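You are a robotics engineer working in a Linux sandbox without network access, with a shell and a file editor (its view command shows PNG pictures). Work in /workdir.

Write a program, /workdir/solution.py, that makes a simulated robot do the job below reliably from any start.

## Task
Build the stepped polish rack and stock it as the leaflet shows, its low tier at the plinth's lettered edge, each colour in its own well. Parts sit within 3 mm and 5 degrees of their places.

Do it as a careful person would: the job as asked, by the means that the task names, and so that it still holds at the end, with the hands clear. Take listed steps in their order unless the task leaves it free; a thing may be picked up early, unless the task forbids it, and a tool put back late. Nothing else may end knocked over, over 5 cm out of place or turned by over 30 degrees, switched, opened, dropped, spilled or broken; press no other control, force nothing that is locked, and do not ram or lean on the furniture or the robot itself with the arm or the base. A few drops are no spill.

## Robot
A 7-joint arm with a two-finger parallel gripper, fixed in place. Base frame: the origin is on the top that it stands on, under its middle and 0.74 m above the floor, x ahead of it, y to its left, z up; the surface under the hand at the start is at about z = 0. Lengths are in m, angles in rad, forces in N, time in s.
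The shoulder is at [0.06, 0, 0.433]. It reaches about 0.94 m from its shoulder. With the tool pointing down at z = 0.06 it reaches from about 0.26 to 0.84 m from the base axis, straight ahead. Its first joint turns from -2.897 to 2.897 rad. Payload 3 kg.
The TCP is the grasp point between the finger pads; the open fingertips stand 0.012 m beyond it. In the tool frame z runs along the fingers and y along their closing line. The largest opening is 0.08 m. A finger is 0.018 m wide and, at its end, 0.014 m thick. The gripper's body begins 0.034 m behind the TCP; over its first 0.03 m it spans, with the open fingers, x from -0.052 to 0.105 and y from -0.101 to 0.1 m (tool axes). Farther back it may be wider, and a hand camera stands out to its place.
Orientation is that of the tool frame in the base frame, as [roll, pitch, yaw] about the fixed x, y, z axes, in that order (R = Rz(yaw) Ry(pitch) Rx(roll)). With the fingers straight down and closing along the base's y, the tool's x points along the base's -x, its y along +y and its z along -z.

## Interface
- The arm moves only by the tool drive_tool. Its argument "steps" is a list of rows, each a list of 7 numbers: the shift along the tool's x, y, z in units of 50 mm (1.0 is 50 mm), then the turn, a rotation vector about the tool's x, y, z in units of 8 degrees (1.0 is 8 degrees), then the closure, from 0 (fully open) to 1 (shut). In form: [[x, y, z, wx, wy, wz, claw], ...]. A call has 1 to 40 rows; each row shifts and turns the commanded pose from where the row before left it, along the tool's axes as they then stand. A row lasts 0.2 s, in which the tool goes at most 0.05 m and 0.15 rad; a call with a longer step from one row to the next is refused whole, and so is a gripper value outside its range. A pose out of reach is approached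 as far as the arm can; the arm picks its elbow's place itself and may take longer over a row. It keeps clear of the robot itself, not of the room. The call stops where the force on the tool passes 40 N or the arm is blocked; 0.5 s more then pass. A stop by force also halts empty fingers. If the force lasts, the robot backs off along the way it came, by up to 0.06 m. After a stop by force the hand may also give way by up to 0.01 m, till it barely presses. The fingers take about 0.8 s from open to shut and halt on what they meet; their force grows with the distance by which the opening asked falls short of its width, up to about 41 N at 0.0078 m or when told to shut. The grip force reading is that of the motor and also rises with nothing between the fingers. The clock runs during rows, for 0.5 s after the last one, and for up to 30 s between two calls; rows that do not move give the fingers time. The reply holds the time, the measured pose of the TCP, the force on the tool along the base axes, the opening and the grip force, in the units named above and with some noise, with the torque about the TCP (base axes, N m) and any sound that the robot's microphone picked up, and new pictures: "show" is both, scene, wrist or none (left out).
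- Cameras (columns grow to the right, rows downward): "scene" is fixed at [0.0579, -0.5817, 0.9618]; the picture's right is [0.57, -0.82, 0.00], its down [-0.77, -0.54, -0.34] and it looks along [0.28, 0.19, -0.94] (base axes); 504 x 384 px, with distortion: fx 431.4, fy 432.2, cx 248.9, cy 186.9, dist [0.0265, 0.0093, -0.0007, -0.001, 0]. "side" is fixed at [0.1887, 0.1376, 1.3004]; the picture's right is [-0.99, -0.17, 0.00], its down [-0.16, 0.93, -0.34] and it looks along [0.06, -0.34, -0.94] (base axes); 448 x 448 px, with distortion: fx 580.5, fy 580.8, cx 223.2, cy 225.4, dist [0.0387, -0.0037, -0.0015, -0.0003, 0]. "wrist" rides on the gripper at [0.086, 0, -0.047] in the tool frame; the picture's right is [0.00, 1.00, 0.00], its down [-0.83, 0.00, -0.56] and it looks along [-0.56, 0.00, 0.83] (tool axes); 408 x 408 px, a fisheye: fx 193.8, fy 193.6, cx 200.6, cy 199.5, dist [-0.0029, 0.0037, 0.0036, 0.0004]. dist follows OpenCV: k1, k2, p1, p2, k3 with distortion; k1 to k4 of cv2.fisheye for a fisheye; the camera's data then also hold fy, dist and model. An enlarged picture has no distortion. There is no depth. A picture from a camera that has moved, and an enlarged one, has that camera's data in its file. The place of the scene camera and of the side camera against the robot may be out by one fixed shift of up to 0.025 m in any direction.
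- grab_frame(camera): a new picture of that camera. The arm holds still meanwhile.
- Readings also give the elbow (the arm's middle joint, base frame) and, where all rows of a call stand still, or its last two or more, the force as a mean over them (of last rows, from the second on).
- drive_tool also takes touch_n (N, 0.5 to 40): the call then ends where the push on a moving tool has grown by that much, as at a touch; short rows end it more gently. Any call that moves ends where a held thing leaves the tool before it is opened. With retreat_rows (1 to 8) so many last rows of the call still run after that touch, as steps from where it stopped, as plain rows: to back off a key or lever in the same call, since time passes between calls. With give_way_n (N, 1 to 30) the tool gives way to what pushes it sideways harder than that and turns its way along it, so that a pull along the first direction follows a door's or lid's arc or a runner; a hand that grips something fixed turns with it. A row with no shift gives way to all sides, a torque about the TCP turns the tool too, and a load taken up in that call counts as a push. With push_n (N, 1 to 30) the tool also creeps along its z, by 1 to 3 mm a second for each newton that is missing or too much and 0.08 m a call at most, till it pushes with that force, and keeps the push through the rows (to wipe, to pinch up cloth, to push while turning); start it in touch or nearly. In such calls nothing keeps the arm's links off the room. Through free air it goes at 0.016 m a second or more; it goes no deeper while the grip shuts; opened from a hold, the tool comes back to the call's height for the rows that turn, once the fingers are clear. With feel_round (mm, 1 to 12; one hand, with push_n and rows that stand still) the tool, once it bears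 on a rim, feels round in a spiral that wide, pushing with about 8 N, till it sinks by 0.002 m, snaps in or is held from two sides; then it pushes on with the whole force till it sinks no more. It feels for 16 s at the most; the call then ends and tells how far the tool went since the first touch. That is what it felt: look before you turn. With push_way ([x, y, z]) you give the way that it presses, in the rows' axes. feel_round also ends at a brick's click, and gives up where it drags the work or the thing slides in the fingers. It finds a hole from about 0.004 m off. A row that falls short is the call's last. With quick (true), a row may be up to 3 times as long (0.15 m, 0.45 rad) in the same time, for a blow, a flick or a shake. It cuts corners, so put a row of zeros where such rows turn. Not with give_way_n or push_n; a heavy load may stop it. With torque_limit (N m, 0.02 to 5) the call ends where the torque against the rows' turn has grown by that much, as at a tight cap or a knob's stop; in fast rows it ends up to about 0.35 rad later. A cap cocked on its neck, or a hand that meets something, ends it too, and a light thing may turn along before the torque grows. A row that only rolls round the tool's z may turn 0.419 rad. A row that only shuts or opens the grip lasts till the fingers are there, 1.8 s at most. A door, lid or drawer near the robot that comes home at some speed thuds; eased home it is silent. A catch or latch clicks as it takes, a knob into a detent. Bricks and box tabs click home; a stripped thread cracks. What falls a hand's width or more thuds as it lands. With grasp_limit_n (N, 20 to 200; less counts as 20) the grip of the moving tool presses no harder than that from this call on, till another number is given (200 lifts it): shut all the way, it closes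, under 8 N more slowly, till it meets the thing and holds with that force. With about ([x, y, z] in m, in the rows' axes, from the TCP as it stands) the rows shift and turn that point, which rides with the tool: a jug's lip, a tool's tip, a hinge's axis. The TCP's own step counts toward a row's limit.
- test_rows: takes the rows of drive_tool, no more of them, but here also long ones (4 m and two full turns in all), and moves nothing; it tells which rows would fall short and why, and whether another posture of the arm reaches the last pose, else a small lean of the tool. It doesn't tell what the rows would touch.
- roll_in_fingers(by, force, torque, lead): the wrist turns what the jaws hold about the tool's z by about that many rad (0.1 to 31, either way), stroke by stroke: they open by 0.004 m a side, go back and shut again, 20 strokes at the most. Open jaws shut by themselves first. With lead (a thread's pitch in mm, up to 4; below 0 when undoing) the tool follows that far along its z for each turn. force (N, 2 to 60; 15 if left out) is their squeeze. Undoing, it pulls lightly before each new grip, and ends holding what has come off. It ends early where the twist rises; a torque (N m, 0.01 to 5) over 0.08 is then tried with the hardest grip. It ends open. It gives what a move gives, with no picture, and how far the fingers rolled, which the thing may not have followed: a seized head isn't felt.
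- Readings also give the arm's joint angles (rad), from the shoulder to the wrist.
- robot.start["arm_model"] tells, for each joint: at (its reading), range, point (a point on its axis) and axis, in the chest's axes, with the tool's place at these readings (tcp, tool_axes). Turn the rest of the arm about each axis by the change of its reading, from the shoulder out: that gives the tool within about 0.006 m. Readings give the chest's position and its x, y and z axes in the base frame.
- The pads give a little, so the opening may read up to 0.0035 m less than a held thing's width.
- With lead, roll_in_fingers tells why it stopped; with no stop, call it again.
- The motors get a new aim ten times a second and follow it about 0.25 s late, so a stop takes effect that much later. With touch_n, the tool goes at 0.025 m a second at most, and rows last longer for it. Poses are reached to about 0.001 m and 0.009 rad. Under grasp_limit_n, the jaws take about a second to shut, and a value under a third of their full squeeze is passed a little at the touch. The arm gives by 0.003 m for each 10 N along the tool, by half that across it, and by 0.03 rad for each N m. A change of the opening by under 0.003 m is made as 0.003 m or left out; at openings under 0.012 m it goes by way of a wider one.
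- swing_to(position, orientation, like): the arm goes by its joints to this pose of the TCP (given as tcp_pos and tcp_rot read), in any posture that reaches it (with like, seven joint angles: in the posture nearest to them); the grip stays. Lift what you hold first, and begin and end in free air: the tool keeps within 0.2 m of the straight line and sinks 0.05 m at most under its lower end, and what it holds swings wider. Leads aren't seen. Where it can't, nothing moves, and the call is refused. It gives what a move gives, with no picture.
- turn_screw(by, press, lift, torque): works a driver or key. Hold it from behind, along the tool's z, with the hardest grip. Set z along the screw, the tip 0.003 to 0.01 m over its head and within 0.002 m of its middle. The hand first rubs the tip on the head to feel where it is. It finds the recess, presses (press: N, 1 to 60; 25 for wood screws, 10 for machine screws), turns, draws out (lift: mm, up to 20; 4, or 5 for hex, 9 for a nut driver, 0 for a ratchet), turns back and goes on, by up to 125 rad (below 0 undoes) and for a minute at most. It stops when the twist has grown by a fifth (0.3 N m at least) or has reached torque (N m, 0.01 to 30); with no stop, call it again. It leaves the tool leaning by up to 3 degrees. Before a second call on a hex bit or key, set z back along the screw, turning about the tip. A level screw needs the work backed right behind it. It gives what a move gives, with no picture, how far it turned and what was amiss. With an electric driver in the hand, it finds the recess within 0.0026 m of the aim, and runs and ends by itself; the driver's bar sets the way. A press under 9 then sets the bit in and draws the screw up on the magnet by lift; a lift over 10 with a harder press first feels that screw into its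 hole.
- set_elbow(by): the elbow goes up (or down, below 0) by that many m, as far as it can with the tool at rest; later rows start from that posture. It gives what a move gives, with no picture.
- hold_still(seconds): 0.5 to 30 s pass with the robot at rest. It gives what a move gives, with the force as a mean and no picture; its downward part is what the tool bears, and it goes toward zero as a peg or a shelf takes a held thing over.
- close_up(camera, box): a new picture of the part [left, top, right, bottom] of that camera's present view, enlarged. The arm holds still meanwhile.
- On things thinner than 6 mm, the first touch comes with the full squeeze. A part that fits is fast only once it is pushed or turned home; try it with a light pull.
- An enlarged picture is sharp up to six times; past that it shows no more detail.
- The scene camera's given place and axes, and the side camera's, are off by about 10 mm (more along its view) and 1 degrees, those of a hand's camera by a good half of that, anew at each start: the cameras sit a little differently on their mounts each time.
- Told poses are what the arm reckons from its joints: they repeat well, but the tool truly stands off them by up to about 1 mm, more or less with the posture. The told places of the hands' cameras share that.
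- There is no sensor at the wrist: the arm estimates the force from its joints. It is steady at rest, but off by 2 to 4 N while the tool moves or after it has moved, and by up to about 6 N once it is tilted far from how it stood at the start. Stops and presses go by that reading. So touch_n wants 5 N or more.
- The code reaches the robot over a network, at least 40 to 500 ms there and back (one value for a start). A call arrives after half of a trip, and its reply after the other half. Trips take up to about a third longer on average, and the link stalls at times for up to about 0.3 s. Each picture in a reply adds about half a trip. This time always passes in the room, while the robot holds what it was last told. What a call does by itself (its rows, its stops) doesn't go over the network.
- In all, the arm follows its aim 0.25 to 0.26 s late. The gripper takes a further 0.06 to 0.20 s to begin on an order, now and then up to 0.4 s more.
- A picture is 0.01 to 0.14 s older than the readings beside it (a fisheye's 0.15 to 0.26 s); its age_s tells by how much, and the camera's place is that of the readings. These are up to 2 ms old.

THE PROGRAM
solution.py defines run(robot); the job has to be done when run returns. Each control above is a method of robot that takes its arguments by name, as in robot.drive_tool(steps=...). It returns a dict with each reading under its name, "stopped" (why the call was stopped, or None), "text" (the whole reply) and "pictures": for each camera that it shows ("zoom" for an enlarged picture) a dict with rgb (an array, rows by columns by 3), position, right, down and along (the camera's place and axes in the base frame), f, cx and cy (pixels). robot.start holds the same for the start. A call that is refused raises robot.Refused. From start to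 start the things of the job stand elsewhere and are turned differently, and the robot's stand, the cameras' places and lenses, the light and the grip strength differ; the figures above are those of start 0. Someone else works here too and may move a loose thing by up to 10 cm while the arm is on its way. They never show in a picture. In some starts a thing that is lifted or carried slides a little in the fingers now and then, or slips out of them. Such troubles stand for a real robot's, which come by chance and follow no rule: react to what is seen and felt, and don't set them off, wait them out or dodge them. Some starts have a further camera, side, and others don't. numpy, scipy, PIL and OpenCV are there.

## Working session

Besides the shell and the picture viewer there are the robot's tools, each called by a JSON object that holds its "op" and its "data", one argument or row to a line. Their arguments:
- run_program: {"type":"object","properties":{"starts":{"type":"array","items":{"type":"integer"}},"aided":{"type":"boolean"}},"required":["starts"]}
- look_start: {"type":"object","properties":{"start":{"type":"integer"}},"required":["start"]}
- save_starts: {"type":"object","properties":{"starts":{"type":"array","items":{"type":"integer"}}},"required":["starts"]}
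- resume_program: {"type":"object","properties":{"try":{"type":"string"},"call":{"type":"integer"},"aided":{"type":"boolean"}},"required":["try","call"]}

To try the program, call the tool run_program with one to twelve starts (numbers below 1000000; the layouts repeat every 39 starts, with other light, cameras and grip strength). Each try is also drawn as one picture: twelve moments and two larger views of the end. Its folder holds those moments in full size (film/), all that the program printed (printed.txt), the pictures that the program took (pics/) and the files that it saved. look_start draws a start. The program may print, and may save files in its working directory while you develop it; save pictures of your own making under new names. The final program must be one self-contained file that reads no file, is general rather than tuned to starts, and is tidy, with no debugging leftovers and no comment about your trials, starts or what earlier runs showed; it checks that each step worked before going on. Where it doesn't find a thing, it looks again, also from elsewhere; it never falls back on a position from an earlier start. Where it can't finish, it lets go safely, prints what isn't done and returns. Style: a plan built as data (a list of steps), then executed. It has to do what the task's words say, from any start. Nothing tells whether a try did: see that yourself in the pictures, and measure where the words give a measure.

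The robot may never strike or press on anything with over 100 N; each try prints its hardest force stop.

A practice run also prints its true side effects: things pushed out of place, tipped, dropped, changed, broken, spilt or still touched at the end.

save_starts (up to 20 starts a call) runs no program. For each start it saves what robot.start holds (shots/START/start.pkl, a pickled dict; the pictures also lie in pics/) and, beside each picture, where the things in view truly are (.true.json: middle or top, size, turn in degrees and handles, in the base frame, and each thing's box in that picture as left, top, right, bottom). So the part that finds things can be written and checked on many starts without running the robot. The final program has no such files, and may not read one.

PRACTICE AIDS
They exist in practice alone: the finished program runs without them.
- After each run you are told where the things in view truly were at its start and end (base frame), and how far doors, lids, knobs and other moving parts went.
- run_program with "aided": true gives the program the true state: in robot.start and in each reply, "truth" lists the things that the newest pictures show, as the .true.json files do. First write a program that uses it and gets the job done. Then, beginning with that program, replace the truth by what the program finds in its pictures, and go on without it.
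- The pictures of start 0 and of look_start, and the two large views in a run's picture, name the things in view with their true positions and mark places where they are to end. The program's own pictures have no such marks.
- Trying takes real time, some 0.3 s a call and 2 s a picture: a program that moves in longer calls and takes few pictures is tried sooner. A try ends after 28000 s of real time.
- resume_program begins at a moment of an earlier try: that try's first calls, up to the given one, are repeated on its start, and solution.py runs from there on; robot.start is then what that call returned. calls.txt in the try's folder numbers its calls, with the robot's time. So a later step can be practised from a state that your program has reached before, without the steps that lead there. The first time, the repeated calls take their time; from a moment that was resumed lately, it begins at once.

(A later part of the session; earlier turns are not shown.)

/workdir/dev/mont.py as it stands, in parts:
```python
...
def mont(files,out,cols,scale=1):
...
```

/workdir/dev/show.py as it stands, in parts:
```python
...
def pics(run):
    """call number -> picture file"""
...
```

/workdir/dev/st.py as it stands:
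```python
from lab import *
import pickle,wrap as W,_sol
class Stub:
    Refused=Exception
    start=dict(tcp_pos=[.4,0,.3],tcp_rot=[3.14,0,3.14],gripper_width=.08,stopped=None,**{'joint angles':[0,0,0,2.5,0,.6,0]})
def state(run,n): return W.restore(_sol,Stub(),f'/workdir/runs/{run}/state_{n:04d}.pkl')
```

```bash
cd /workdir && grep -v "review\|fit \|seated?" runs/042_start180/log.txt | sed -n '/STEP black/,$p' | cut -c1-260; grep -v "review\|fit " runs/042_start183/log.txt | sed -n '/STEP low tier/,/STEP middle/p' | cut -c1-240
```

```text
STEP black bottle #591 t=855
  take #591 t=855 bottle black [381.26 261.28  22.04] w 15 tool z [-0.36 -0.81 -0.47] at [ 4.55 10.22 55.63] cost 3.2 0.4 [ 0.88  0.56 -0.01  2.32 -0.89  0.76 -2.74]
   confirm [-2.04 -0.85 -8.04] 0.30 0.06
PRINT black bottle: the part is not where it was
STEP black bottle #597 t=866
   guesses [(array([392., 226.,  39.]), np.float64(0.52), 234), (array([453., 229.,  19.]), np.float64(0.45), 394), (array([453., 231.,  23.]), np.float64(0.44), 388), (array([456., 256.,  36.]), np.float64(0.43), 334), (array([451., 220.,  35.]), np.float64(0
   examined [391.91 224.17  42.43] [ 0.01  0.04 -1.  ] 0.35 285
   guesses [(array([453., 229.,  19.]), np.float64(0.45), 394), (array([453., 231.,  23.]), np.float64(0.44), 388), (array([456., 256.,  36.]), np.float64(0.43), 334), (array([451., 220.,  35.]), np.float64(0.42), 343), (array([456., 250.,  22.]), np.float64(0
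   examined [451.53 221.37  35.97] [ 0.3   0.78 -0.55] 0.46 368
STEP black bottle #622 t=924
  take #622 t=924 bottle black [451.53 221.37  35.97] w 28 tool z [-0.34 -0.88  0.33] at [ 1.72  4.47 20.35] cost 0.2 0.3 [ 0.57  0.48 -0.05  2.41 -0.34  0.46 -0.45]
   confirm [0.49 1.55 4.41] 0.40 0.44
PRINT black bottle: the fingers did not close on the part
STEP black bottle #633 t=954
   guesses [(array([456., 238.,  37.]), np.float64(0.48), 266), (array([392., 260.,  34.]), np.float64(0.44), 412), (array([454., 244.,  22.]), np.float64(0.44), 382), (array([452., 218.,  29.]), np.float64(0.45), 359), (array([458., 255.,  38.]), np.float64(0
   examined [437.65 228.06  50.27] [-0.07  0.58 -0.81] 0.47 348
STEP black bottle #651 t=1001
PRINT black bottle: there is no way to take the part as it seems to lie
STEP black bottle #651 t=1001
   guesses [(array([444., 276.,  16.]), np.float64(0.49), 389), (array([453., 250.,  38.]), np.float64(0.48), 398), (array([444., 229.,  42.]), np.float64(0.47), 338), (array([455., 247.,  22.]), np.float64(0.45), 376), (array([455., 259.,  32.]), np.float64(0
   examined [443.9  274.92  20.7 ] [0.03 0.97 0.26] 0.39 537
   guesses [(array([444., 229.,  42.]), np.float64(0.47), 338), (array([449., 224.,  39.]), np.float64(0.44), 410), (array([451., 230.,  35.]), np.float64(0.44), 410), (array([452., 239.,  38.]), np.float64(0.44), 409), (array([452., 226.,  19.]), np.float64(0
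   examined [444.93 229.38  28.2 ] [ 0.01  0.87 -0.49] 0.40 450
STEP black bottle #686 t=1075
  take #686 t=1075 bottle black [ 294.04 -153.05   34.26] w 15 tool z [-0.17 -0.   -0.98] at [ 0.  0. 57.] cost 1.0 0.4 [-1.31  0.31  0.47  2.95 -0.43  0.06 -1.98]
   #689 off goal by 1.1 mm 0.002 rad [ 0.5   0.34 -0.89] [-1.31  0.3   0.48  2.95 -0.41  0.05 -2.  ]
   confirm [ 1.25 -0.04  0.06] 0.75 0.88
   #693 off goal by 1.1 mm 0.002 rad [0.31 1.03 0.01] [-1.08  0.42  0.25  2.9  -0.44 -0.04 -1.98]
   took w 13.8 F 21.5
   #699 off goal by 1.1 mm 0.004 rad [ 0.27  0.41 -1.  ] [-1.6   0.26  0.81  2.89 -0.33  0.2  -2.04]
   grip slid [ -1.8   -0.06 -17.52  -3.5    3.14   0.07] w 13.8 sup 0.78
   rack share 0.75 of 769
   #707 drive_tool t=1116 F=[0.1, -0.1, 0.8] w=0.0138 stopped in row 8: the force on the tool changed by as much as was asked; the com at [0.4088, -0.0626, 0.1899] []
   lowered: short -0.2 [0.1, -0.1, 0.8]
   rack share 0.66 of 641
   rack share 0.58 of 2647
PRINT The rack is built and stocked.
goal errors (50, 90, 99 %) [[0.49419602260320267, 0.878743809198678, 1.346713855353143], [3.01522784845876, 5.13721635297965, 9.036420573332306]]
real 1419 s, cpu 308, rss 688 MB, clock 1146, calls 731
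STEP low tier #78 t=227
  take #78 t=227 tier  [333.35 147.9   16.14] w 47 tool z [ 0.  0. -1.] at [ 0.  0. 13.] cost 1.9 1.3 [ 0.51  0.45 -0.03  2.88 -0.06 -0.19 -1.06]
   confirm [-0.24  1.38 -0.4 ] 0.99 
   took w 46.7 F 32.1
   grip slid [ 0.15  0.   -0.14  1.6   3.16  0.96] w 46.7 sup 0.96
   rack share 0.74 of 120
   #104 drive_tool t=264 F=[-0.2, 0.0, -0.5] w=0.0467 stopped in row 7: the force on the tool changed by as much as was asked; the com at [0.2718, -0.1084, 0.0548] []
   lowered: short 1.2 [-0.2, 0.0, -0.5]
   #106 off goal by 1.4 mm 0.005 rad [-0.01  1.37  0.39] [-0.94  0.59  0.2   2.63 -2.2   0.14 -0.17]
   rack share 0.44 of 269
PRINT low tier: the part does not sit right
STEP low tier #111 t=273
   rack share 0.53 of 1726
   rack share 0.50 of 1643
   seated? low tier [-0.22  0.84  0.2  -9.72  4.06  4.66] 0.72 1080
STEP middle tier #132 t=303
```

```bash
cd /workdir && sed -n 205,228p runs/042_start177/calls.txt | tr '\n' ';'; echo; grep -n "#21[0-9]\|#20[5-9]\|#22[0-2]" runs/042_start177/log.txt | grep -v refitted | cut -c1-220; cd dev; rm -f ../view/a.png; OMP_NUM_THREADS=1 python3 show.py 042_start177 3 p216 p217 p218 p224 p225 p226
```

```text
205 400.9 s close_up;206 403.2 s drive_tool;207 405.2 s drive_tool;208 406.9 s drive_tool;209 408.2 s drive_tool;210 410.0 s drive_tool;211 411.3 s drive_tool;212 413.4 s drive_tool;213 418.6 s swing_to;214 420.7 s drive_tool;215 422.1 s hold_still;216 422.5 s grab_frame;217 423.1 s close_up;218 423.7 s close_up;219 424.3 s close_up;220 430.0 s drive_tool;221 431.4 s drive_tool;222 433.1 s drive_tool;223 434.5 s hold_still;224 434.9 s grab_frame;225 435.5 s close_up;226 436.1 s close_up;227 436.7 s close_up;228 441.3 s drive_tool;
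282:   #214 off goal by 2.7 mm 0.019 rad [ 0.36 -2.57 -0.75] [ 0.58  0.16  0.16  2.92 -0.28  0.06 -1.87]
283:   fit fitted #219: rail [ 0.8  0.8 -0.8 -8.9  1.4  1.4] 0.29 
284:   fit fitted #219: rail [-0.   0.9 -1.1 -8.1  0.6  1.8] 0.37 
285:   fit fitted #219: rail [ -1.1   0.6  -1.4 -17.8  -0.5   1.3] 0.38 
286:   fit fitted #219: rail [ -2.5   0.4  -1.6 -25.3  -2.3   1.2] 0.39 
287:   fit fitted #219: rail [  0.5   0.2   0.9 -18.7   2.5   0.9] 0.25 
288:   fit fitted #219: rail [ -0.4   0.2  -2.3 -30.5  -4.6   2.2] 0.21 
289:   fit fitted #219: rail [  2.    0.8  -0.3 -14.6   0.8   0. ] 0.52 
290:   fit fitted #219: rail [  2.    0.9  -3.  -11.6  -3.6   0.3] 0.52 
291:   fit fitted #219: rail [  0.    0.8  -0.9 -15.4   0.4   1.3] 0.37 
292:   fit fitted #219: rail [ -1.3   0.5  -1.1 -23.1  -1.5   1.1] 0.38 
293:   fit fitted #219: rail [ -2.9   0.3  -1.6 -29.2  -4.1   0.7] 0.41 
294:   fit fitted #219: rail [  0.2   0.    0.5 -31.7   1.3   2.7] 0.29 
295:   fit fitted #219: rail [-0.1  0.8 -1.4 -3.4  1.3  1.8] 0.30 
296:   fit fitted #219: rail [-0.9  0.8 -1.6 -6.8  0.5  1.6] 0.32 
297:   fit fitted #219: rail [ -2.    0.7  -1.9 -13.5  -0.6   1.5] 0.32 
298:   fit fitted #219: rail [  0.7   0.3   0.7 -19.8   2.7   3.5] 0.18 
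299:   fit fitted #219: rail [ -0.3   0.2  -2.2 -23.9  -4.3   2.1] 0.21 
300:   fit fitted #219: rail [  0.1   0.3  -0.  -31.7   0.1   0.7] 0.07 
301:   fit fitted #219: rail [  3.8   0.3  -0.8 -25.7   0.5   3.3] 0.45 
302:   fit fitted #219: rail [  1.9   0.7   1.9 -21.9   4.8  -1.4] 0.54 
303:   fit fitted #219: rail [  1.9   0.6  -1.5 -20.8  -1.4  -1.5] 0.53 
304:   fit fitted #219: rail [  0.    0.4  -0.4 -23.2   0.    1. ] 0.36 
305:   fit fitted #219: rail [  0.1   0.3  -0.1 -29.3   0.1   0.4] 0.07 
306:   fit fitted #219: rail [  0.3   0.3   0.1 -40.9   0.4   0.6] 0.09 
307:   fit fitted #219: rail [ -0.9   0.1  -0.8 -29.8   0.2   1.1] 0.43 
308:   fit fitted #219: rail [-1.6  0.5 -1.4 -9.3  0.1  1.7] 0.44 
309:   fit fitted #219: rail [ -3.8   0.4   1.3 -16.3   6.4   3.9] 0.74 
310:   fit fitted #219: rail [  0.    0.5  -2.4 -15.3  -3.5   4.1] 0.27 
311:   fit fitted #219: rail [  0.1   0.4  -0.1 -29.7   0.1   0.7] 0.08 
312:   fit fitted #219: rail [  0.1   0.3  -0.1 -29.   -0.1   0.7] 0.07 
313:   fit fitted #219: rail [-1.4 -0.2 -0.6 61.5 -0.8 -2.3] 0.12 
314:   fit fitted #219: rail [-1.5 -0.1 -0.8 65.5 -1.1 -2.5] 0.11 
315:   fit fitted #219: rail [  3.7   0.4   0.5 -27.    3.7  -0.1] 0.46 
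316:   fit fitted #219: rail [  2.4   0.3  -0.2 -26.1   2.1  -0.5] 0.59 
317:   fit fitted #219: rail [  0.    0.3  -0.  -27.1   0.    0.5] 0.03 
318:   fit fitted #219: rail [  0.7   0.2   0.1 -30.3   0.9   0.5] 0.38 
319:   fit fitted #219: rail [ -1.8   0.1   0.6 -26.8   4.5   2. ] 0.70 
320:   fit fitted #219: rail [ -2.    0.1  -1.6 -32.2  -1.5   1. ] 0.69 
321:   fit fitted #219: rail [-2.6  0.5 -3.7 -8.8 -3.8  2.7] 0.59 
322:   fit fitted #219: rail [  0.2   0.6  -0.7 -18.    0.6   1.1] 0.11 
323:   fit fitted #219: rail [  0.1   0.5  -0.2 -28.4   0.2   1.2] 0.07 
324:   fit fitted #219: rail [ -0.4   0.4  -1.3 -33.6  -2.8   0.6] 0.23 
325:   fit fitted #219: rail [  1.9  -0.5  -3.4  63.3 -10.   -1.2] 0.45 
326:   fit fitted #219: rail [ 0.2  0.3 -0.3 -9.5  0.1  1.2] 0.09 
327:   fit fitted #219: rail [ 1.6 -0.  -2.2 14.4 -6.6  0.1] 0.50 
328:   fit fitted #219: rail [  3.7   0.3   0.4 -43.1   3.8   1.5] 0.08 
329:   fit fitted #219: rail [ 2.3  0.6 -5.3 66.2 -8.4 -0.4] 0.52 
330:   fit fitted #219: rail [ 1.2 -0.4  0.4 46.6  1.6 -1.3] 0.20 
331:   fit fitted #219: rail [ -1.2  -0.2  -4.2  70.7 -10.6  -0.9] 0.50 
332:   fit fitted #219: rail [ 1.1 -0.1  0.7  7.   1.  -0.2] 0.18 
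333:   fit fitted #219: rail [ -0.    0.2  -0.  -10.    0.8  -1.7] 0.60 
335:   fit fit_rack #219: plinth [ 0.   0.3  1.  -0.6 -0.6  0.3] 0.43 0.75 0.00 0.96 0.84 0.95 
337:   fit measure_rack #219: tier [-0.5 -0.2 -0.1  0.2  0.3  3.2] 0.90 
338:   #220 off goal by 1.0 mm 0.003 rad [ 0.    1.03 -0.08] [ 0.77  0.27 -0.03  2.89 -0.39 -0.05 -1.77]
339:   #221 drive_tool t=431 F=[2.3, 2.8, 1.3] w=0.0039 stopped in row 3: the force on the tool changed by as much as was asked; the com at [0.2794, 0.2461, 0.125] []
341:   #222 off goal by 1.6 mm 0.006 rad [-1.01  1.3  -0.01] [ 0.57  0.16  0.16  2.92 -0.33  0.07 -1.83]
```

View /workdir/view/a.png

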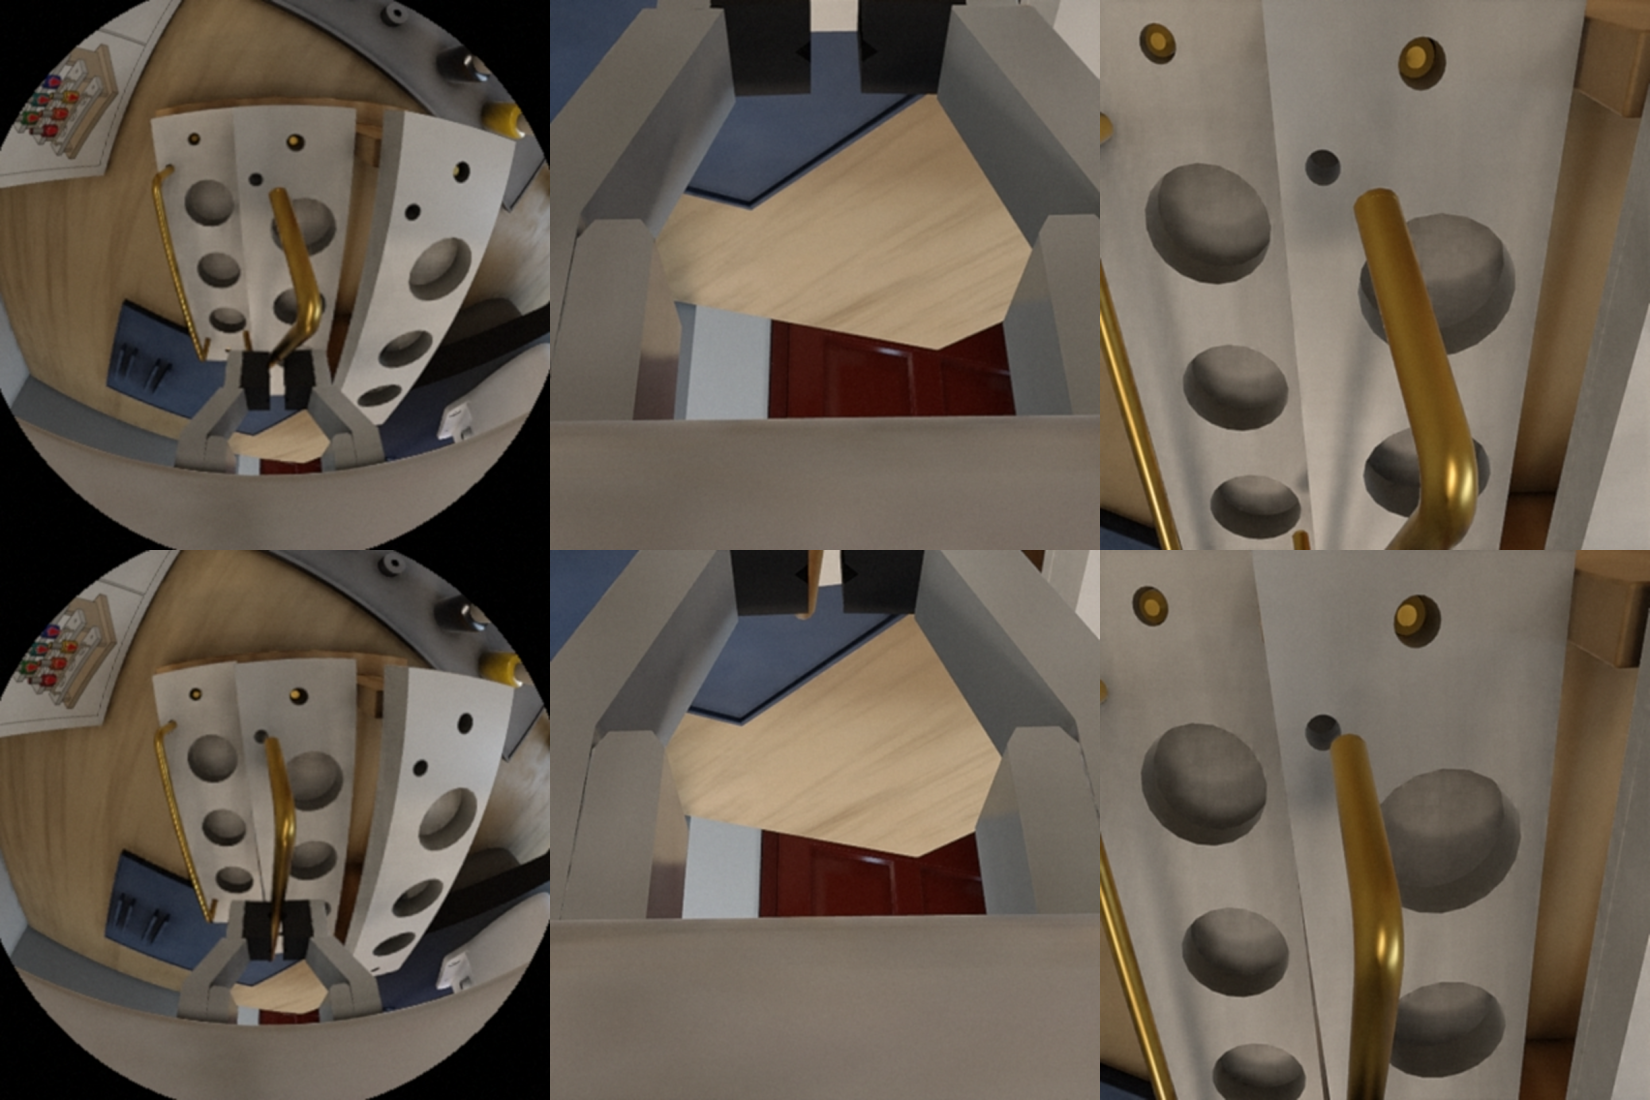

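```bash
cd /workdir && grep -n "def aftergrip" -A4 dev/wrap.py | cut -c1-300; python3 - <<'E'
import glob,re
import numpy as np
rows=[]
for f in sorted(glob.glob('/workdir/runs/0[1-4]*/log.txt')):
    kind=None; first=False
    for l in open(f):
        m=re.match(r'  take #\d+ t=\d+ (\w+) .* w (\d+) tool z .* at \[(.*?)\]',l)
        if m: kind=m[1]; first=True; at=m[3]; w=m[2]
        if 'lowered' in l or 'INJECT' in l: first=False
        m=re.match(r'   grip slid \[(.*?)\] w ([\d.]+) sup ([\d.]+)',l)
        if m and first:
            v=np.array(m[1].split(),float)
            if len(v)==6 and (np.abs(v[:3]).max()>4 or np.abs(v[3:]).max()>50): print(f.split('/')[-2],kind,w,at,'|',v.round(0),m[2],m[3])
E
```

```text
57:    def aftergrip(job,r,*a,**k):
58-        first=getattr(job,'_g0',None)
59-        say('   grip slid',S.offset(first,job.grasp.pose)*1000,'w %.1f'%(job.arm.opening*1000),'sup %.2f'%job.bench.held.support)
60-    def ontook(job,r,kind,tr): job._g0=tr.grasp.pose.copy(); say('   took w %.1f F %s'%(job.arm.opening*1000,job.arm.robot.last.get('gripper_force')))
61-    around(S.Job,'take',ontake,ontook); around(S.Job,'attempt',onattempt); around(S.Job,'measure_grip',None,aftergrip)
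011_start0 rail 5  0.   0.  34.5 | [  1.  -1.   0. 135.   6.   2.] 4.1 0.86
015_start0 bottle 15  0.  0. 57. | [-1. -0.  2. 12. 81.  1.] 14.1 0.54
016_start10 rail 5 -15.83   0.    38.41 | [  2.  -0. -11. -30. -96. -12.] 4.4 0.81
016_start29 rail 5 -15.83   0.    38.41 | [  7.   0.  -9.  10. -47.  -1.] 4.2 0.55
016_start29 bottle 15 -0.    2.35 54.12 | [-1. -0. -1. -1. 73.  1.] 14.1 0.86
020_start24 rail 5  0.  0. 42. | [ 1.  0. -4.  1.  1. -2.] 3.5 0.91
020_start3 tier 67 -0.    8.1  20.28 | [  0.   0.  -1.   0. -63.   2.] 63.7 0.82
020_start3 tier 47  0.  0. 13. | [ 0. -0. -7. -2. -3. -1.] 46.4 0.92
020_start3 bottle 15  0.  0. 57. | [ -0.  -0. -17.  -8.   2.  -0.] 13.7 0.84
020_start45 side 10  0. 34. 88. | [  5.  -0. -13.  -0. -18.  -2.] 9.5 0.81
020_start9 side 10  0. 34. 88. | [  3.  -0.  -3.   0. -70.  -1.] 9.9 0.76
022_start14 side 10  0. 34. 88. | [  2.  -0.  -6.   0. -34.  -0.] 9.6 0.75
023_start84 rail 5  70.   -11.06  21.53 | [  6.  -0.  -5. -20.  30. -49.] 3.5 0.89
023_start84 rail 5 -70.   -12.33  28.21 | [  5.  -0.  -2.   1. -15. -26.] 3.3 0.85
023_start84 rail 5 -70.   -12.08  28.27 | [   0.   -0.    1.   27. -138.   14.] 3.3 0.91
024_start123 rail 5  0.    0.65 41.97 | [ 1.  0. -1. 62.  1. -3.] 4.1 0.93
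024_start123 rail 5  0.   -0.65 41.97 | [  2.  -0.  -1. -54.  -1.  -4.] 4.1 0.93
024_start141 rail 5  0.    0.65 41.97 | [-1.  0.  0. 52. -1. -5.] 4.3 0.80
024_start141 rail 5  0.   -0.35 38.48 | [  1.  -0.  -1. -54.  -3.  -4.] 4.3 0.93
024_start41 rail 5  0.    0.65 41.97 | [ 1.  1. -5. 52.  0. -0.] 4.2 0.91
024_start43 rail 5  0.   -0.65 41.97 | [  1.  -0.  -1. -67.  -4.  -1.] 3.8 0.91
024_start44 tier 47  0.  0. 13. | [-1. -0. -6. -0.  0.  0.] 46.5 0.98
024_start44 rail 5  0.    0.65 41.97 | [ 2.  0.  0. 58. -2.  1.] 4.2 0.87
024_start44 rail 5  0.   -0.65 41.97 | [  2.  -0.  -1. -97.   1.  -1.] 4.2 0.83
024_start44 rail 5  70.   -11.18  14.09 | [  2.   1.  -4. 302. 111. 143.] 3.8 0.83
024_start44 rail 5  0.   -0.65 41.97 | [  -1.   -1.   -3. -106.   60.   -3.] 4.2 0.79
024_start44 rail 5  0.    0.65 41.97 | [ 1.  0. -0. 66. -5. -0.] 4.2 0.89
025_start44 rail 5 15.   -0.31 37.99 | [ -0.  -0.  -1. -79.  -3.  -0.] 4.2 0.85
025_start44 rail 5 15.   0.  34.5 | [  1.   0.  -1.  68. -11.  -0.] 4.2 0.94
026_start43 rail 5 70.   10.97 20.01 | [  0.  -0.   1. 182. -49.  41.] 3.6 0.74
026_start43 rail 5 42.1   1.34 39.13 | [  1.   1.  -2. 293.  -1.  69.] 4.0 0.96
026_start43 rail 5 30.    0.31 37.99 | [  0.   0.  -0. 107.   0.  -3.] 4.0 0.95
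026_start43 rail 5 30.    0.31 37.99 | [ 0.  0.  0. 73. -0. -1.] 3.8 0.93
026_start43 rail 5 45.29  3.1  39.19 | [ 0.  0. -2. 68. 52. 13.] 4.0 0.52
026_start43 rail 5 -22.15  -4.78  35.32 | [   3.   -0.   -9. -102.    5.  -27.] 3.6 0.82
027_start129 rail 5 15.    0.26 31.51 | [  2.   0.  -1. -58.   1.  -2.] 4.1 0.94
027_start129 bottle 15 -0.    8.82 55.63 | [-5. -0.  3. -0. -3.  1.] 13.9 0.71
027_start129 bottle 15  0.  0. 57. | [ -0.  -0. -10.  -1.   6.  -0.] 14.2 0.84
027_start60 tier 47 -22.49   0.    14.61 | [-0.  0. -2.  1. 53. -3.] 46.8 0.90
027_start60 rail 5 15.   -0.65 41.97 | [  2.  -0.  -0. -53.  -4.  -3.] 3.9 0.90
027_start60 rail 5 15.   0.  34.5 | [ 2. -0.  0. 58.  1. -1.] 3.9 0.90
027_start82 side 10  0. 34. 88. | [  0.   0.  -4.   0. -44.  -1.] 9.8 0.77
027_start82 rail 5 15.   -0.65 41.97 | [  2.  -1.  -5. -73. -11.  -1.] 4.0 0.94
027_start82 rail 5 30.   0.  34.5 | [  2.   0.  -1. 113.  -1.  -3.] 4.3 0.89
028_start108 rail 5 15.   -0.65 41.97 | [  2.  -0.  -1. -53.  -4.  -3.] 4.0 0.85
028_start108 rail 5 30.   0.  34.5 | [  6.  -0.  -2. -52. -10.  -6.] 4.0 0.93
028_start119 rail 5 15.    0.65 41.97 | [ 2.  1. -1. 93. -4.  1.] 4.1 0.91
028_start119 rail 5 15.   0.  34.5 | [  2.  -0.  -1. -57.  -2.   2.] 4.1 0.92
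028_start122 tier 67 -0.   10.   20.64 | [   1.   -0.   -3.   -0. -189.   -4.] 63.8 0.74
028_start122 tier 67  0.    5.67 19.38 | [-1. -0. -1. -5. 61.  1.] 63.8 0.93
028_start122 rail 5 15.   -0.65 41.97 | [ -1.  -0.   2. -82.  12.  -2.] 3.8 0.85
028_start47 rail 5 15.   -0.65 41.97 | [  2.  -1.  -1. -72.   4.  -1.] 4.0 0.89
028_start55 rail 5 15.   -0.65 41.97 | [  2.  -0.   1. -58.   4.   1.] 4.2 0.88
030_start119 rail 5 15.    0.65 41.97 | [ 1.  1. -1. 59. -4. -1.] 4.1 0.87
030_start119 rail 5 15.   -0.52 31.55 | [  2.  -0.  -0. 164.   2.   1.] 3.8 0.92
030_start119 bottle 15  0.  0. 57. | [ -1.  -0. -21.  -1.  13.  -1.] 13.3 0.90
030_start50 tier 67 -0.    5.67 19.38 | [  1.   0.  -1.   1. -77.  -1.] 63.8 0.87
030_start50 rail 5 15.    0.65 41.97 | [ 2.  1. -1. 74. -3.  0.] 3.9 0.92
030_start50 rail 5  0.   0.  34.5 | [ 2.  0. -9. 35. -5.  0.] 4.2 0.93
030_start50 bottle 15  0.  0. 57. | [  5.  -0. -18.  -2.   5.  -1.] 13.6 0.78
030_start52 rail 5 15.   -0.65 41.97 | [  0.  -0.   1. -53.   5.  -0.] 4.2 0.85
030_start52 rail 5 30.   0.  34.5 | [  2.  -0.  -0. -51.  -2.   0.] 4.2 0.89
030_start52 bottle 15  0.  0. 57. | [  1.  -0. -19.  -5.   6.   0.] 13.4 0.92
030_start59 bottle 15  0.  0. 57. | [  6.   0. -11.   2.   2.   1.] 14.0 0.85
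030_start65 rail 5 15.    0.65 41.97 | [ 2.  0. -0. 57. -8. -8.] 4.1 0.94
030_start85 tier 47  0.  0. 13. | [-1. -0. -5. -2. -4. -0.] 46.4 0.99
030_start85 rail 5 15.    0.65 41.97 | [-0.  0. -0. 78. -2.  0.] 3.6 0.90
030_start85 rail 5 15.   -0.52 31.55 | [  2.  -0.  -0. 157.   3.  -0.] 3.6 0.90
030_start85 bottle 15  0.  0. 57. | [ -1.  -0. -10.  -7.  11.  -1.] 13.7 0.96
030_start85 bottle 15  0.  0. 57. | [ -1.  -0. -17.  -0.   3.   0.] 13.0 0.80
031_start100 rail 5 15.    0.65 41.97 | [ 2.  1. -1. 75. -4. -1.] 3.6 0.93
031_start101 rail 5 15.    0.65 41.97 | [ 1.  0. -0. 53. -1.  1.] 4.3 0.92
031_start101 bottle 15  0.  0. 57. | [-4. -0.  4.  5. 11.  1.] 13.9 0.32
031_start103 rail 5 15.    0.65 41.97 | [ 1.  0. -0. 59. -8. -1.] 4.3 0.91
031_start103 rail 5 15.    0.26 31.51 | [  2.   0.  -0. -71.  -2.  -2.] 3.7 0.94
031_start96 rail 5 15.    0.26 31.51 | [  1.   0.  -0. -68.  -0.  -2.] 3.7 0.92
032_start101 bottle 15  0.  0. 57. | [  5.  -0. -17.  -3.   2.  -1.] 13.6 0.89
032_start101 bottle 15  0.  0. 57. | [  4.  -0. -16.  -3.  11.  -1.] 13.6 0.86
032_start101 bottle 15  0.  0. 57. | [  -4.   -0.  -14.   -6. -241.   -1.] 13.6 0.56
032_start101 bottle 15  0.  0. 57. | [  -8.   -0.  -17.  -14. -277.   -3.] 13.6 0.50
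033_start101 tier 67 -0.    9.07 20.5  | [  0.  -0.  -1.  -2. -83.   0.] 63.9 0.73
033_start101 rail 5 15.    0.65 41.97 | [ 1.  1. -2. 60. -6. -2.] 4.0 0.85
033_start106 rail 5 15.    0.65 41.97 | [ 2.  1. -2. 75.  0. -2.] 3.9 0.90
033_start106 rail 5 15.   0.  34.5 | [ 5.  0. -2. 50.  0. -3.] 4.1 0.93
033_start109 side 10  0. 34. 88. | [  2.  -0.  -2.  -0. -51.  -0.] 9.7 0.83
033_start109 rail 5 15.   -0.65 41.97 | [  3.  -1.  -1. -80.  -8.  -1.] 3.7 0.93
033_start109 rail 5 15.   0.  34.5 | [   2.   -0.   -1. -145.   -3.   -1.] 4.0 0.89
033_start110 tier 67 -0.   10.   20.64 | [  -3.    0.   -1.    1. -187.   -5.] 63.7 0.72
033_start110 rail 5 15.   -0.65 41.97 | [  3.  -1.  -1. -53.  -3.  -3.] 4.1 0.85
033_start110 rail 5 15.   -0.26 31.51 | [ 3. -0. -1. 74. -0. -2.] 3.8 0.90
035_start112 rail 5 15.   -0.26 31.51 | [  2.   0.  -3.  90. -15.   1.] 3.7 0.82
035_start112 rail 5 15.    0.52 31.55 | [   2.    0.   -0. -125.    1.   -2.] 4.1 0.90
035_start114 rail 5 15.   -0.65 41.97 | [  1.  -0.  -1. -56.  -5.  -1.] 4.0 0.87
035_start114 rail 5 15.   -0.52 31.55 | [  0.  -0.  -1. 160.   0.  -1.] 3.7 0.92
035_start115 rail 5 15.   -0.65 41.97 | [  2.  -0.  -1. -64.  -4.   0.] 3.9 0.84
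035_start116 rail 5 15.   -0.65 41.97 | [  4.  -1.  -2. -76.  -5.  -1.] 3.7 0.89
035_start116 rail 5 15.   -0.26 31.51 | [ 4. -0. -1. 77.  3. -0.] 3.7 0.84
035_start116 rail 5 15.   0.  34.5 | [ 2.  0. -1. 56.  3. -0.] 4.2 0.76
035_start149 rail 5 15.   -0.65 41.97 | [  0.  -0.  -1. -71.   1.  -3.] 3.8 0.80
036_start125 rail 5 15.   -0.65 41.97 | [  3.  -1.  -1. -81.  -3.  -7.] 3.7 0.94
036_start128 rail 5 -70.    10.9   19.99 | [   3.   -0.   -1. -170.  -54.  -37.] 3.6 0.86
036_start128 rail 5 30.   -0.65 41.97 | [   0.   -0.    0. -110.   -1.   -4.] 4.1 0.89
036_start128 rail 5 15.   -0.26 31.51 | [10. -0. -0. 71. -2. -5.] 3.7 0.93
036_start128 rail 5  0.   0.  34.5 | [ 1.  0. -4. 84. -3. -8.] 3.7 0.91
036_start128 bottle 15  0.  0. 57. | [ -1.  -0. -19. -12.   7.   0.] 13.4 0.79
036_start140 rail 5 30.   -0.26 31.51 | [ 2. -0. -1. 75.  1. -0.] 3.6 0.90
036_start143 rail 5 15.    0.65 41.97 | [ 1.  0.  0. 60. -4.  1.] 4.2 0.90
036_start147 rail 5 15.    0.65 41.97 | [ 1.  0. -0. 67.  3. -2.] 4.2 0.89
037_start156 rail 5 15.   -0.65 41.97 | [  2.  -1.  -1. -54.   5.   1.] 4.2 0.86
037_start156 rail 5 15.    0.26 31.51 | [  2.   0.  -1. -74.  -1.   3.] 4.0 0.95
037_start157 rail 5 15.   -0.65 41.97 | [  2.  -1.  -1. -78.  -6.  -1.] 3.8 0.91
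037_start157 rail 5 30.   -0.26 31.51 | [ 3. -0. -0. 68. -1. -1.] 3.8 0.87
037_start157 rail 5 15.    0.52 31.55 | [   2.    0.   -0. -158.   -2.   -2.] 3.8 0.88
037_start159 side 10  0. 34. 88. | [  2.   0. -19.   0.  10.  -2.] 9.2 0.66
037_start159 tier 67 -0.    5.67 19.38 | [   1.    0.   -2.    4. -150.   -2.] 63.6 0.89
037_start159 rail 5 15.    0.52 31.55 | [   1.    0.    0. -187.    5.   -2.] 3.6 0.86
037_start159 bottle 15  0.  0. 57. | [  3.   0. -17.  15.  16.   5.] 13.4 0.91
037_start160 rail 5 15.   -0.65 41.97 | [  3.  -0.  -1. -52.  -2.  -1.] 4.2 0.91
037_start160 rail 5 30.   0.  34.5 | [  2.   0.  -1. 127.   1.  -0.] 4.2 0.92
037_start161 rail 5 15.   -0.65 41.97 | [  2.  -0.  -0. -68.   4.  -1.] 3.7 0.89
037_start161 rail 5 15.   0.  34.5 | [ 6.  0. -1. 53.  7. -0.] 4.0 0.90
037_start161 rail 5 15.   0.  34.5 | [ 1.  0. -2. 56. -1. -1.] 4.0 0.90
038_start165 tier 67 -0.    5.67 19.38 | [  0.   0.  -1.   4. -67.   1.] 63.6 0.87
038_start165 rail 5 15.    0.65 41.97 | [-2.  0.  0. 87.  3.  2.] 3.7 0.78
038_start165 rail 5 15.   0.  34.5 | [ 1.  0. -0. 54. -1. -2.] 4.0 0.92
038_start165 rail 5 15.   0.  34.5 | [  0.  -0.  -0. -55.  -2.  -2.] 4.0 0.93
038_start165 bottle 15  0.  0. 57. | [ -1.  -0. -18. -18.  19.  -0.] 13.4 0.83
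038_start166 tier 47  0.  0. 13. | [ 0. -0. -4. -2. -2. -3.] 46.2 0.95
038_start166 rail 5 15.    0.65 41.97 | [ 0.  1. -1. 89.  3.  1.] 3.7 0.79
038_start166 rail 5 15.   0.  34.5 | [  3.   0.  -4.  82. -17.  -4.] 4.0 0.95
038_start168 rail 5 15.   -0.65 41.97 | [  4.  -1.  -1. -64.  -5.  -1.] 3.8 0.80
038_start168 rail 5 15.   -0.26 31.51 | [ 2. -0. -1. 66. -4. -1.] 3.8 0.89
038_start168 bottle 15 -0.    8.82 55.63 | [-12.   0.   6.  -0. -22.  -0.] 13.7 0.88
038_start170 rail 5 15.    0.26 31.51 | [  2.   0.  -1. -75.  -3.  -2.] 3.7 0.87
041_start166 bottle 15  0.  0. 57. | [  3.  -0. -16.  -7.  14.  -3.] 13.0 0.95
042_start172 rail 5 15.   -0.65 41.97 | [  0.  -0.  -0. -84.  -6.   1.] 3.6 0.92
042_start177 tier 47  0.  0. 13. | [ 0. -0. -7. -3. -2. -3.] 46.2 0.92
042_start177 rail 5 15.   -0.65 41.97 | [  2.  -0.  -0. -54.  -3.  -1.] 4.2 0.88
042_start177 rail 5 15.   0.  34.5 | [-2. -0.  5. 31.  7.  2.] 5.3 0.60
042_start177 rail 5 30.   0.  34.5 | [  2.  -0.  -1. -54.  -5.  -3.] 4.2 0.94
042_start180 bottle 15  0.  0. 57. | [ -2.  -0. -18.  -4.   3.   0.] 13.8 0.78
042_start183 tier 67 -0.    9.07 20.5  | [  -5.   -0.   -2.   10. -246.   18.] 63.8 0.73
042_start183 rail 5 15.    0.65 41.97 | [ 3.  0. -0. 52.  2. -0.] 4.3 0.90
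```

```bash
cd /workdir && grep -n "lettering\|black" runs/042_start180/log.txt | cut -c1-200 | head -20; cd dev; cat > t93.py <<'E'
from show import *
import st
run='042_start180'
for n in sorted(int(f[-8:-4]) for f in glob.glob(f'/workdir/runs/{run}/state_*.pkl'))[:40]:
    B=st.state(run,n).bench
    print(n,[(b.place*1000).round().tolist() for b in B.loose if b.colour=='black'],end=' ')
P=pics(run); ns=[n for n in sorted(P) if n<26]; print(ns)
mont([cv2.resize(cv2.imread(P[n]),None,fx=2,fy=2,interpolation=cv2.INTER_CUBIC) for n in ns[:6]],'/workdir/view/a.png',3,.66)
E
rm -f ../view/a.png; OMP_NUM_THREADS=1 python3 t93.py
```

```text
7:lettering {-1: 8.577425902181952, 1: 1.0991390435249935} 0.9958613554061045 missing []
19:   review bottle black [-1.46  0.22 -0.04] 0.67 54
74:   review bottle black [-1.08  1.63  0.  ] 0.57 104
122:   review bottle black [-0.23  0.23 -0.14] 0.50 118
148:   review bottle black [-0.1   0.26  0.03] 0.43 104
573:   review bottle black [ 0.31 -1.1  -0.18] 0.34 192
1075:STEP black bottle #591 t=855
1076:  take #591 t=855 bottle black [381.26 261.28  22.04] w 15 tool z [-0.36 -0.81 -0.47] at [ 4.55 10.22 55.63] cost 3.2 0.4 [ 0.88  0.56 -0.01  2.32 -0.89  0.76 -2.74]
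1080:PRINT black bottle: the part is not where it was
1081:STEP black bottle #597 t=866
1168:STEP black bottle #622 t=924
1169:  take #622 t=924 bottle black [451.53 221.37  35.97] w 28 tool z [-0.34 -0.88  0.33] at [ 1.72  4.47 20.35] cost 0.2 0.3 [ 0.57  0.48 -0.05  2.41 -0.34  0.46 -0.45]
1172:PRINT black bottle: the fingers did not close on the part
1173:STEP black bottle #633 t=954
1347:STEP black bottle #651 t=1001
1348:PRINT black bottle: there is no way to take the part as it seems to lie
1349:STEP black bottle #651 t=1001
1509:STEP black bottle #686 t=1075
1510:  take #686 t=1075 bottle black [ 294.04 -153.05   34.26] w 15 tool z [-0.17 -0.   -0.98] at [ 0.  0. 57.] cost 1.0 0.4 [-1.31  0.31  0.47  2.95 -0.43  0.06 -1.98]
1537:   seated? black bottle [ 0.27 -0.19 -0.03 10.44 -8.59  0.58] 0.58 108
0 [] 46 [[381.0, 261.0, 22.0]] 74 [[381.0, 261.0, 22.0]] 109 [[381.0, 261.0, 22.0]] 140 [[381.0, 261.0, 22.0]] 169 [[381.0, 261.0, 22.0]] 208 [[381.0, 261.0, 22.0]] 244 [[381.0, 261.0, 22.0]] 258 [[381.0, 261.0, 22.0]] 275 [[381.0, 261.0, 22.0]] 283 [[381.0, 261.0, 22.0]] 306 [[381.0, 261.0, 22.0]] 312 [[381.0, 261.0, 22.0]] 329 [[381.0, 261.0, 22.0]] 369 [[381.0, 261.0, 22.0]] 395 [[381.0, 261.0, 22.0]] 431 [[381.0, 261.0, 22.0]] 462 [[381.0, 261.0, 22.0]] 488 [[381.0, 261.0, 22.0]] 513 [[381.0, 261.0, 22.0]] 540 [[381.0, 261.0, 22.0]] 566 [[381.0, 261.0, 22.0]] 591 [[381.0, 261.0, 22.0]] 597 [] 622 [[452.0, 221.0, 36.0]] 633 [] 651 [] 686 [[294.0, -153.0, 34.0]] [3, 6, 9, 13, 14, 17, 18, 23, 24, 25]
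```

View /workdir/view/a.png

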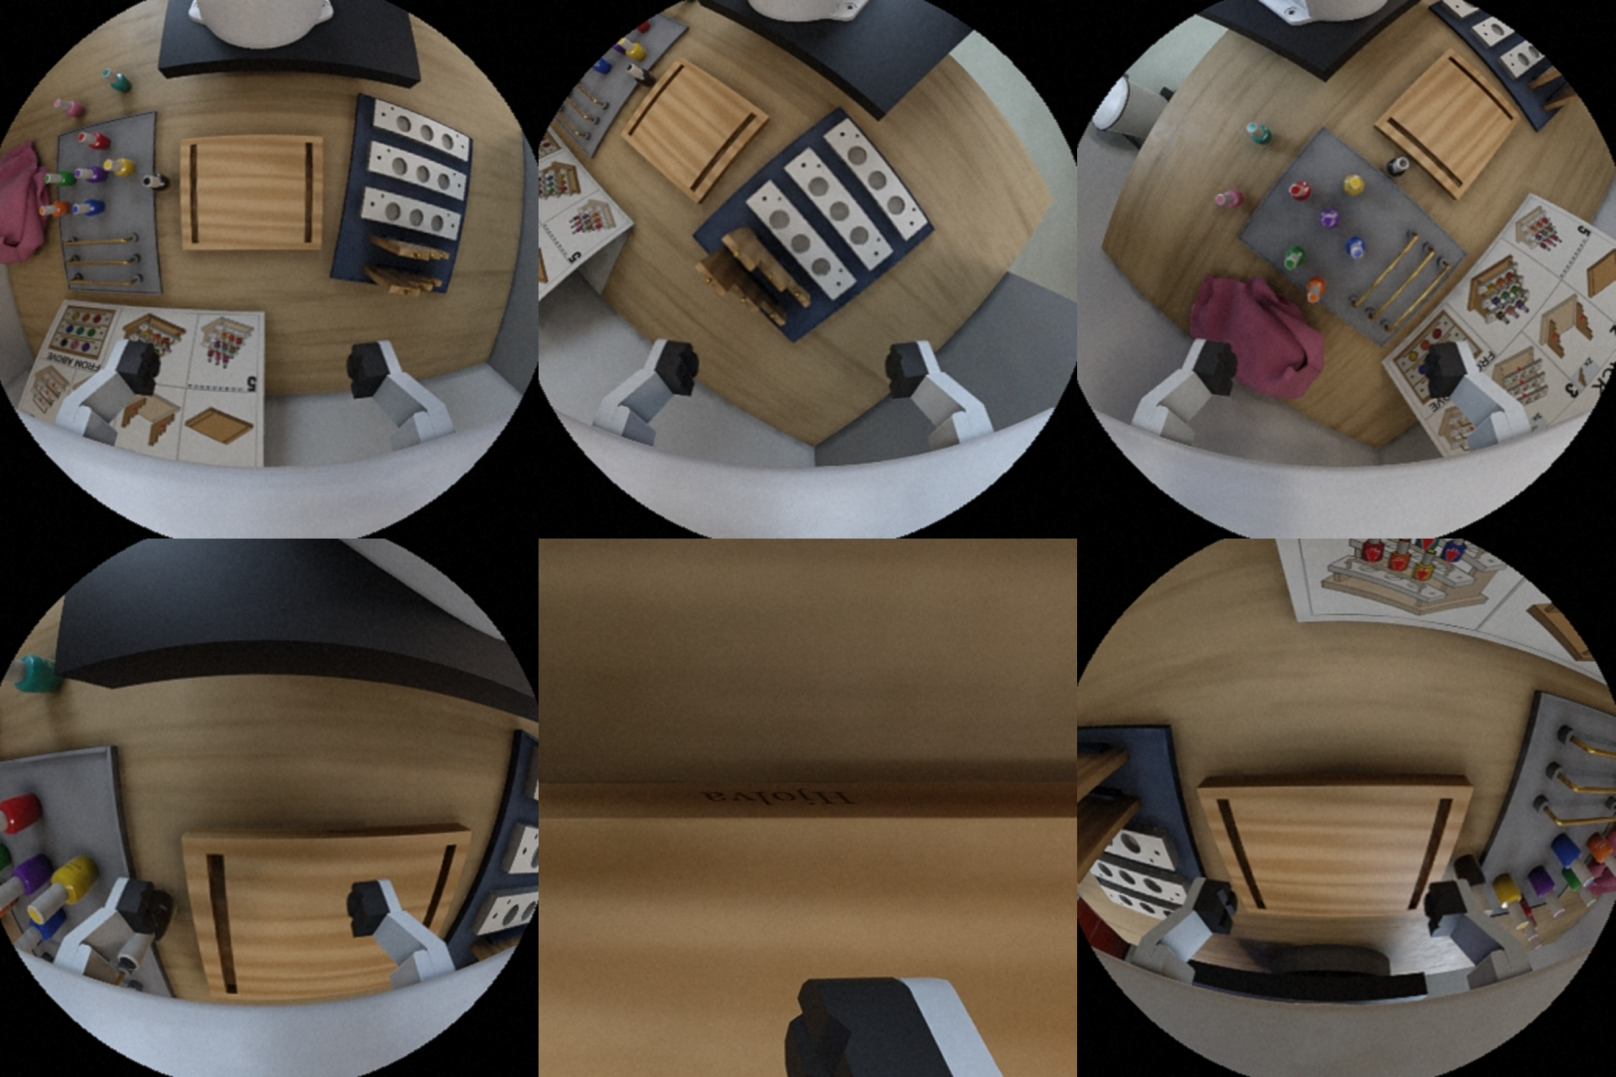

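```bash
cd /workdir/dev && grep -n "^BOTTLE" -B2 -A26 ../src/b_shapes.py | cut -c1-200 | head -70; grep -n "def bottle" -A34 ../src/b_shapes.py | cut -c1-200; grep -n "^def judge" -A22 ../src/c_vision.py
```

```text
98-WELL_X, WELL_Y, WELL_RADIUS, WELL_DEPTH = 47 * MM, 4 * MM, 14.6 * MM, 11 * MM
99-BAR_HEIGHT, BAR_RADIUS, BEND = 34.5 * MM, 2.4 * MM, 5 * MM
100:BOTTLE_RADIUS, CAP_RADIUS, CAP_FOOT, CAP_TOP = 14 * MM, 7.5 * MM, 37 * MM, 68.3 * MM
101-TRAY_FLOOR = 8 * MM
102-LEAFLET_HALF, LEAFLET_LENGTH, LEAFLET_SLOPE = 0.21, 0.31, 60 * DEG
103-ROLLS = [turn(EX * roll * DEG) for roll in range(0, 360, 15)]
104-
105-
106-def slab(x, y, z):
107-    return box((-x, x), (-y, y), z)
108-
109-
110-def circle(radius, z, count):
111-    return np.array([radius * heading(2 * math.pi * k / count) + z * EZ for k in range(count)])
112-
113-
114-def brass_clue(along, beyond):
115-    """Bits of brass at these places along x, with none beside them or at the places beyond."""
116-    shape = Shape("clue", [slab(max(along), MM, (-MM, MM))])
117-    shape.patch([x * EX for x in along], "glint", 1.0)
118-    shape.patch([(x, y, 0) for x in along for y in (-0.011, 0.011)], "glint", -0.6)
119-    shape.patch([x * EX for x in beyond], "glint", -0.3)
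120-    shape.leans = [turn(EY * slope * DEG) for slope in range(0, 78, 6)]
121-    return shape
122-
123-
124-def plinth_shape():
125-    shape = Shape("plinth", [slab(PLINTH_X, PLINTH_Y, (0, PLINTH_TOP))])
126-    shape.rectangle((-PLINTH_X, PLINTH_X), (-PLINTH_Y, PLINTH_Y), PLINTH_TOP, weight=0.5)
220:def bottle_shape():
221-    def boxes(x, y, shoulder):
222-        return [slab(x * BOTTLE_RADIUS, y * BOTTLE_RADIUS, (0, shoulder)), slab(x * CAP_RADIUS, y * CAP_RADIUS, (CAP_FOOT, CAP_TOP))]
223-
224-    cores = [core for x, y in ((0.72, 0.72), (0.94, 0.4), (0.4, 0.94)) for core in boxes(x, y, 0.032)]
225-    shape = Shape("bottle", boxes(0.95, 0.95, CAP_FOOT), cores)
226-    shape.tube((0, 0, 4 * MM), (0, 0, 30 * MM), BOTTLE_RADIUS + 0.1 * MM, spacing=1.5 * MM)
227-    shape.tube((0, 0, CAP_FOOT + 2 * MM), (0, 0, CAP_TOP - 2 * MM), CAP_RADIUS, spacing=1.5 * MM)
228-    shape.ring((0, 0, CAP_TOP), 6 * MM, 24)
229-    shape.ring((0, 0, CAP_FOOT), CAP_RADIUS, 32, outer=True)
230-    shape.ring((0, 0, 34.7 * MM), 12.5 * MM, 32, outer=True, weight=0.5)
231-    shape.ring((0, 0, 1.6 * MM), BOTTLE_RADIUS, 40, outer=True)
232-    shape.patch(np.vstack([circle(0.010, 0.01, 6), circle(0.010, 0.03, 6)]), "polish", 1.0)
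233-    shape.patch(np.vstack([circle(0.022, 0.01, 8), circle(0.022, 0.03, 8)]), "polish", -1.0)
234-    shape.patch(np.vstack([circle(0.005, 0.05, 4), circle(0.005, 0.058, 4)]), "white", 0.25)
235-    shape.corners = np.vstack([circle(BOTTLE_RADIUS, 0, 24), circle(BOTTLE_RADIUS, 0.031, 24), circle(CAP_RADIUS, CAP_TOP, 24)])
236-    shape.rests.append(shape.lowered(turn(EX * 90 * DEG)))
237-    shape.leans = [turn(EX * roll * DEG) for roll in range(0, 181, 18)]
238-    return shape
239-
240-
241-def leaflet_shape():
242-    half, length = LEAFLET_HALF, LEAFLET_LENGTH
243-    shape = Shape("leaflet", [box((-half, half), (0, length), (-0.01, 0))])
244-    shape.line((-half, 0, 0), (half, 0, 0), 4 * MM, bright=EY)
245-    for sign in (1, -1):
246-        shape.line((sign * half, 0, 0), (sign * half, 0.6 * length, 0), 6 * MM, bright=-sign * EX)
247-    across = np.linspace(0.008 - half, half - 0.008, 8)
248-    shape.patch([(x, y, 0) for x in across for y in (0.008, 0.12)], "white", 0.4)
249-    shape.patch([(x, -0.016, 0) for x in across] + [(x, 0.01, 0) for x in across[[0, -1]] * 1.12], "white", -0.4)
250-    shape.corners = shape.corners * (1, 1, 0)
251-    shape.rests = [turn(EX * LEAFLET_SLOPE)]
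252-    return shape
253-
254-
265:def judge(body, views, scene):
266-    """Notes on the body how many edge samples should show, and the share of them that do."""
267-    hits = total = 0.0
268-    for view in views:
269-        edges = trace(view, body, scene, 1.5 * MM)
270-        if edges is not None:
271-            close = np.abs(edges["miss"]) < np.maximum(0.5 * MM, 0.7 / edges["scale"])
272-            hits += np.sum(edges["weight"] * close * (edges["clear"] > 0.15))
273-            total += np.sum(edges["weight"])
274-    body.support, body.evidence = hits / (total + 3), total
275-
276-
277-def spread(shifts, turns):
278-    """Six deviations from shifts in mm and turns in degrees."""
279-    return np.r_[np.broadcast_to(shifts, 3) * MM, np.broadcast_to(turns, 3) * DEG]
280-
281-
282-STATION_SPREAD = spread(0.4, 0.06)
283-MOUNT_SPREAD = spread((5, 5, 9), 0.6)
284-
285-
286-def wide(views):
287-    """The whole pictures among the views."""
```

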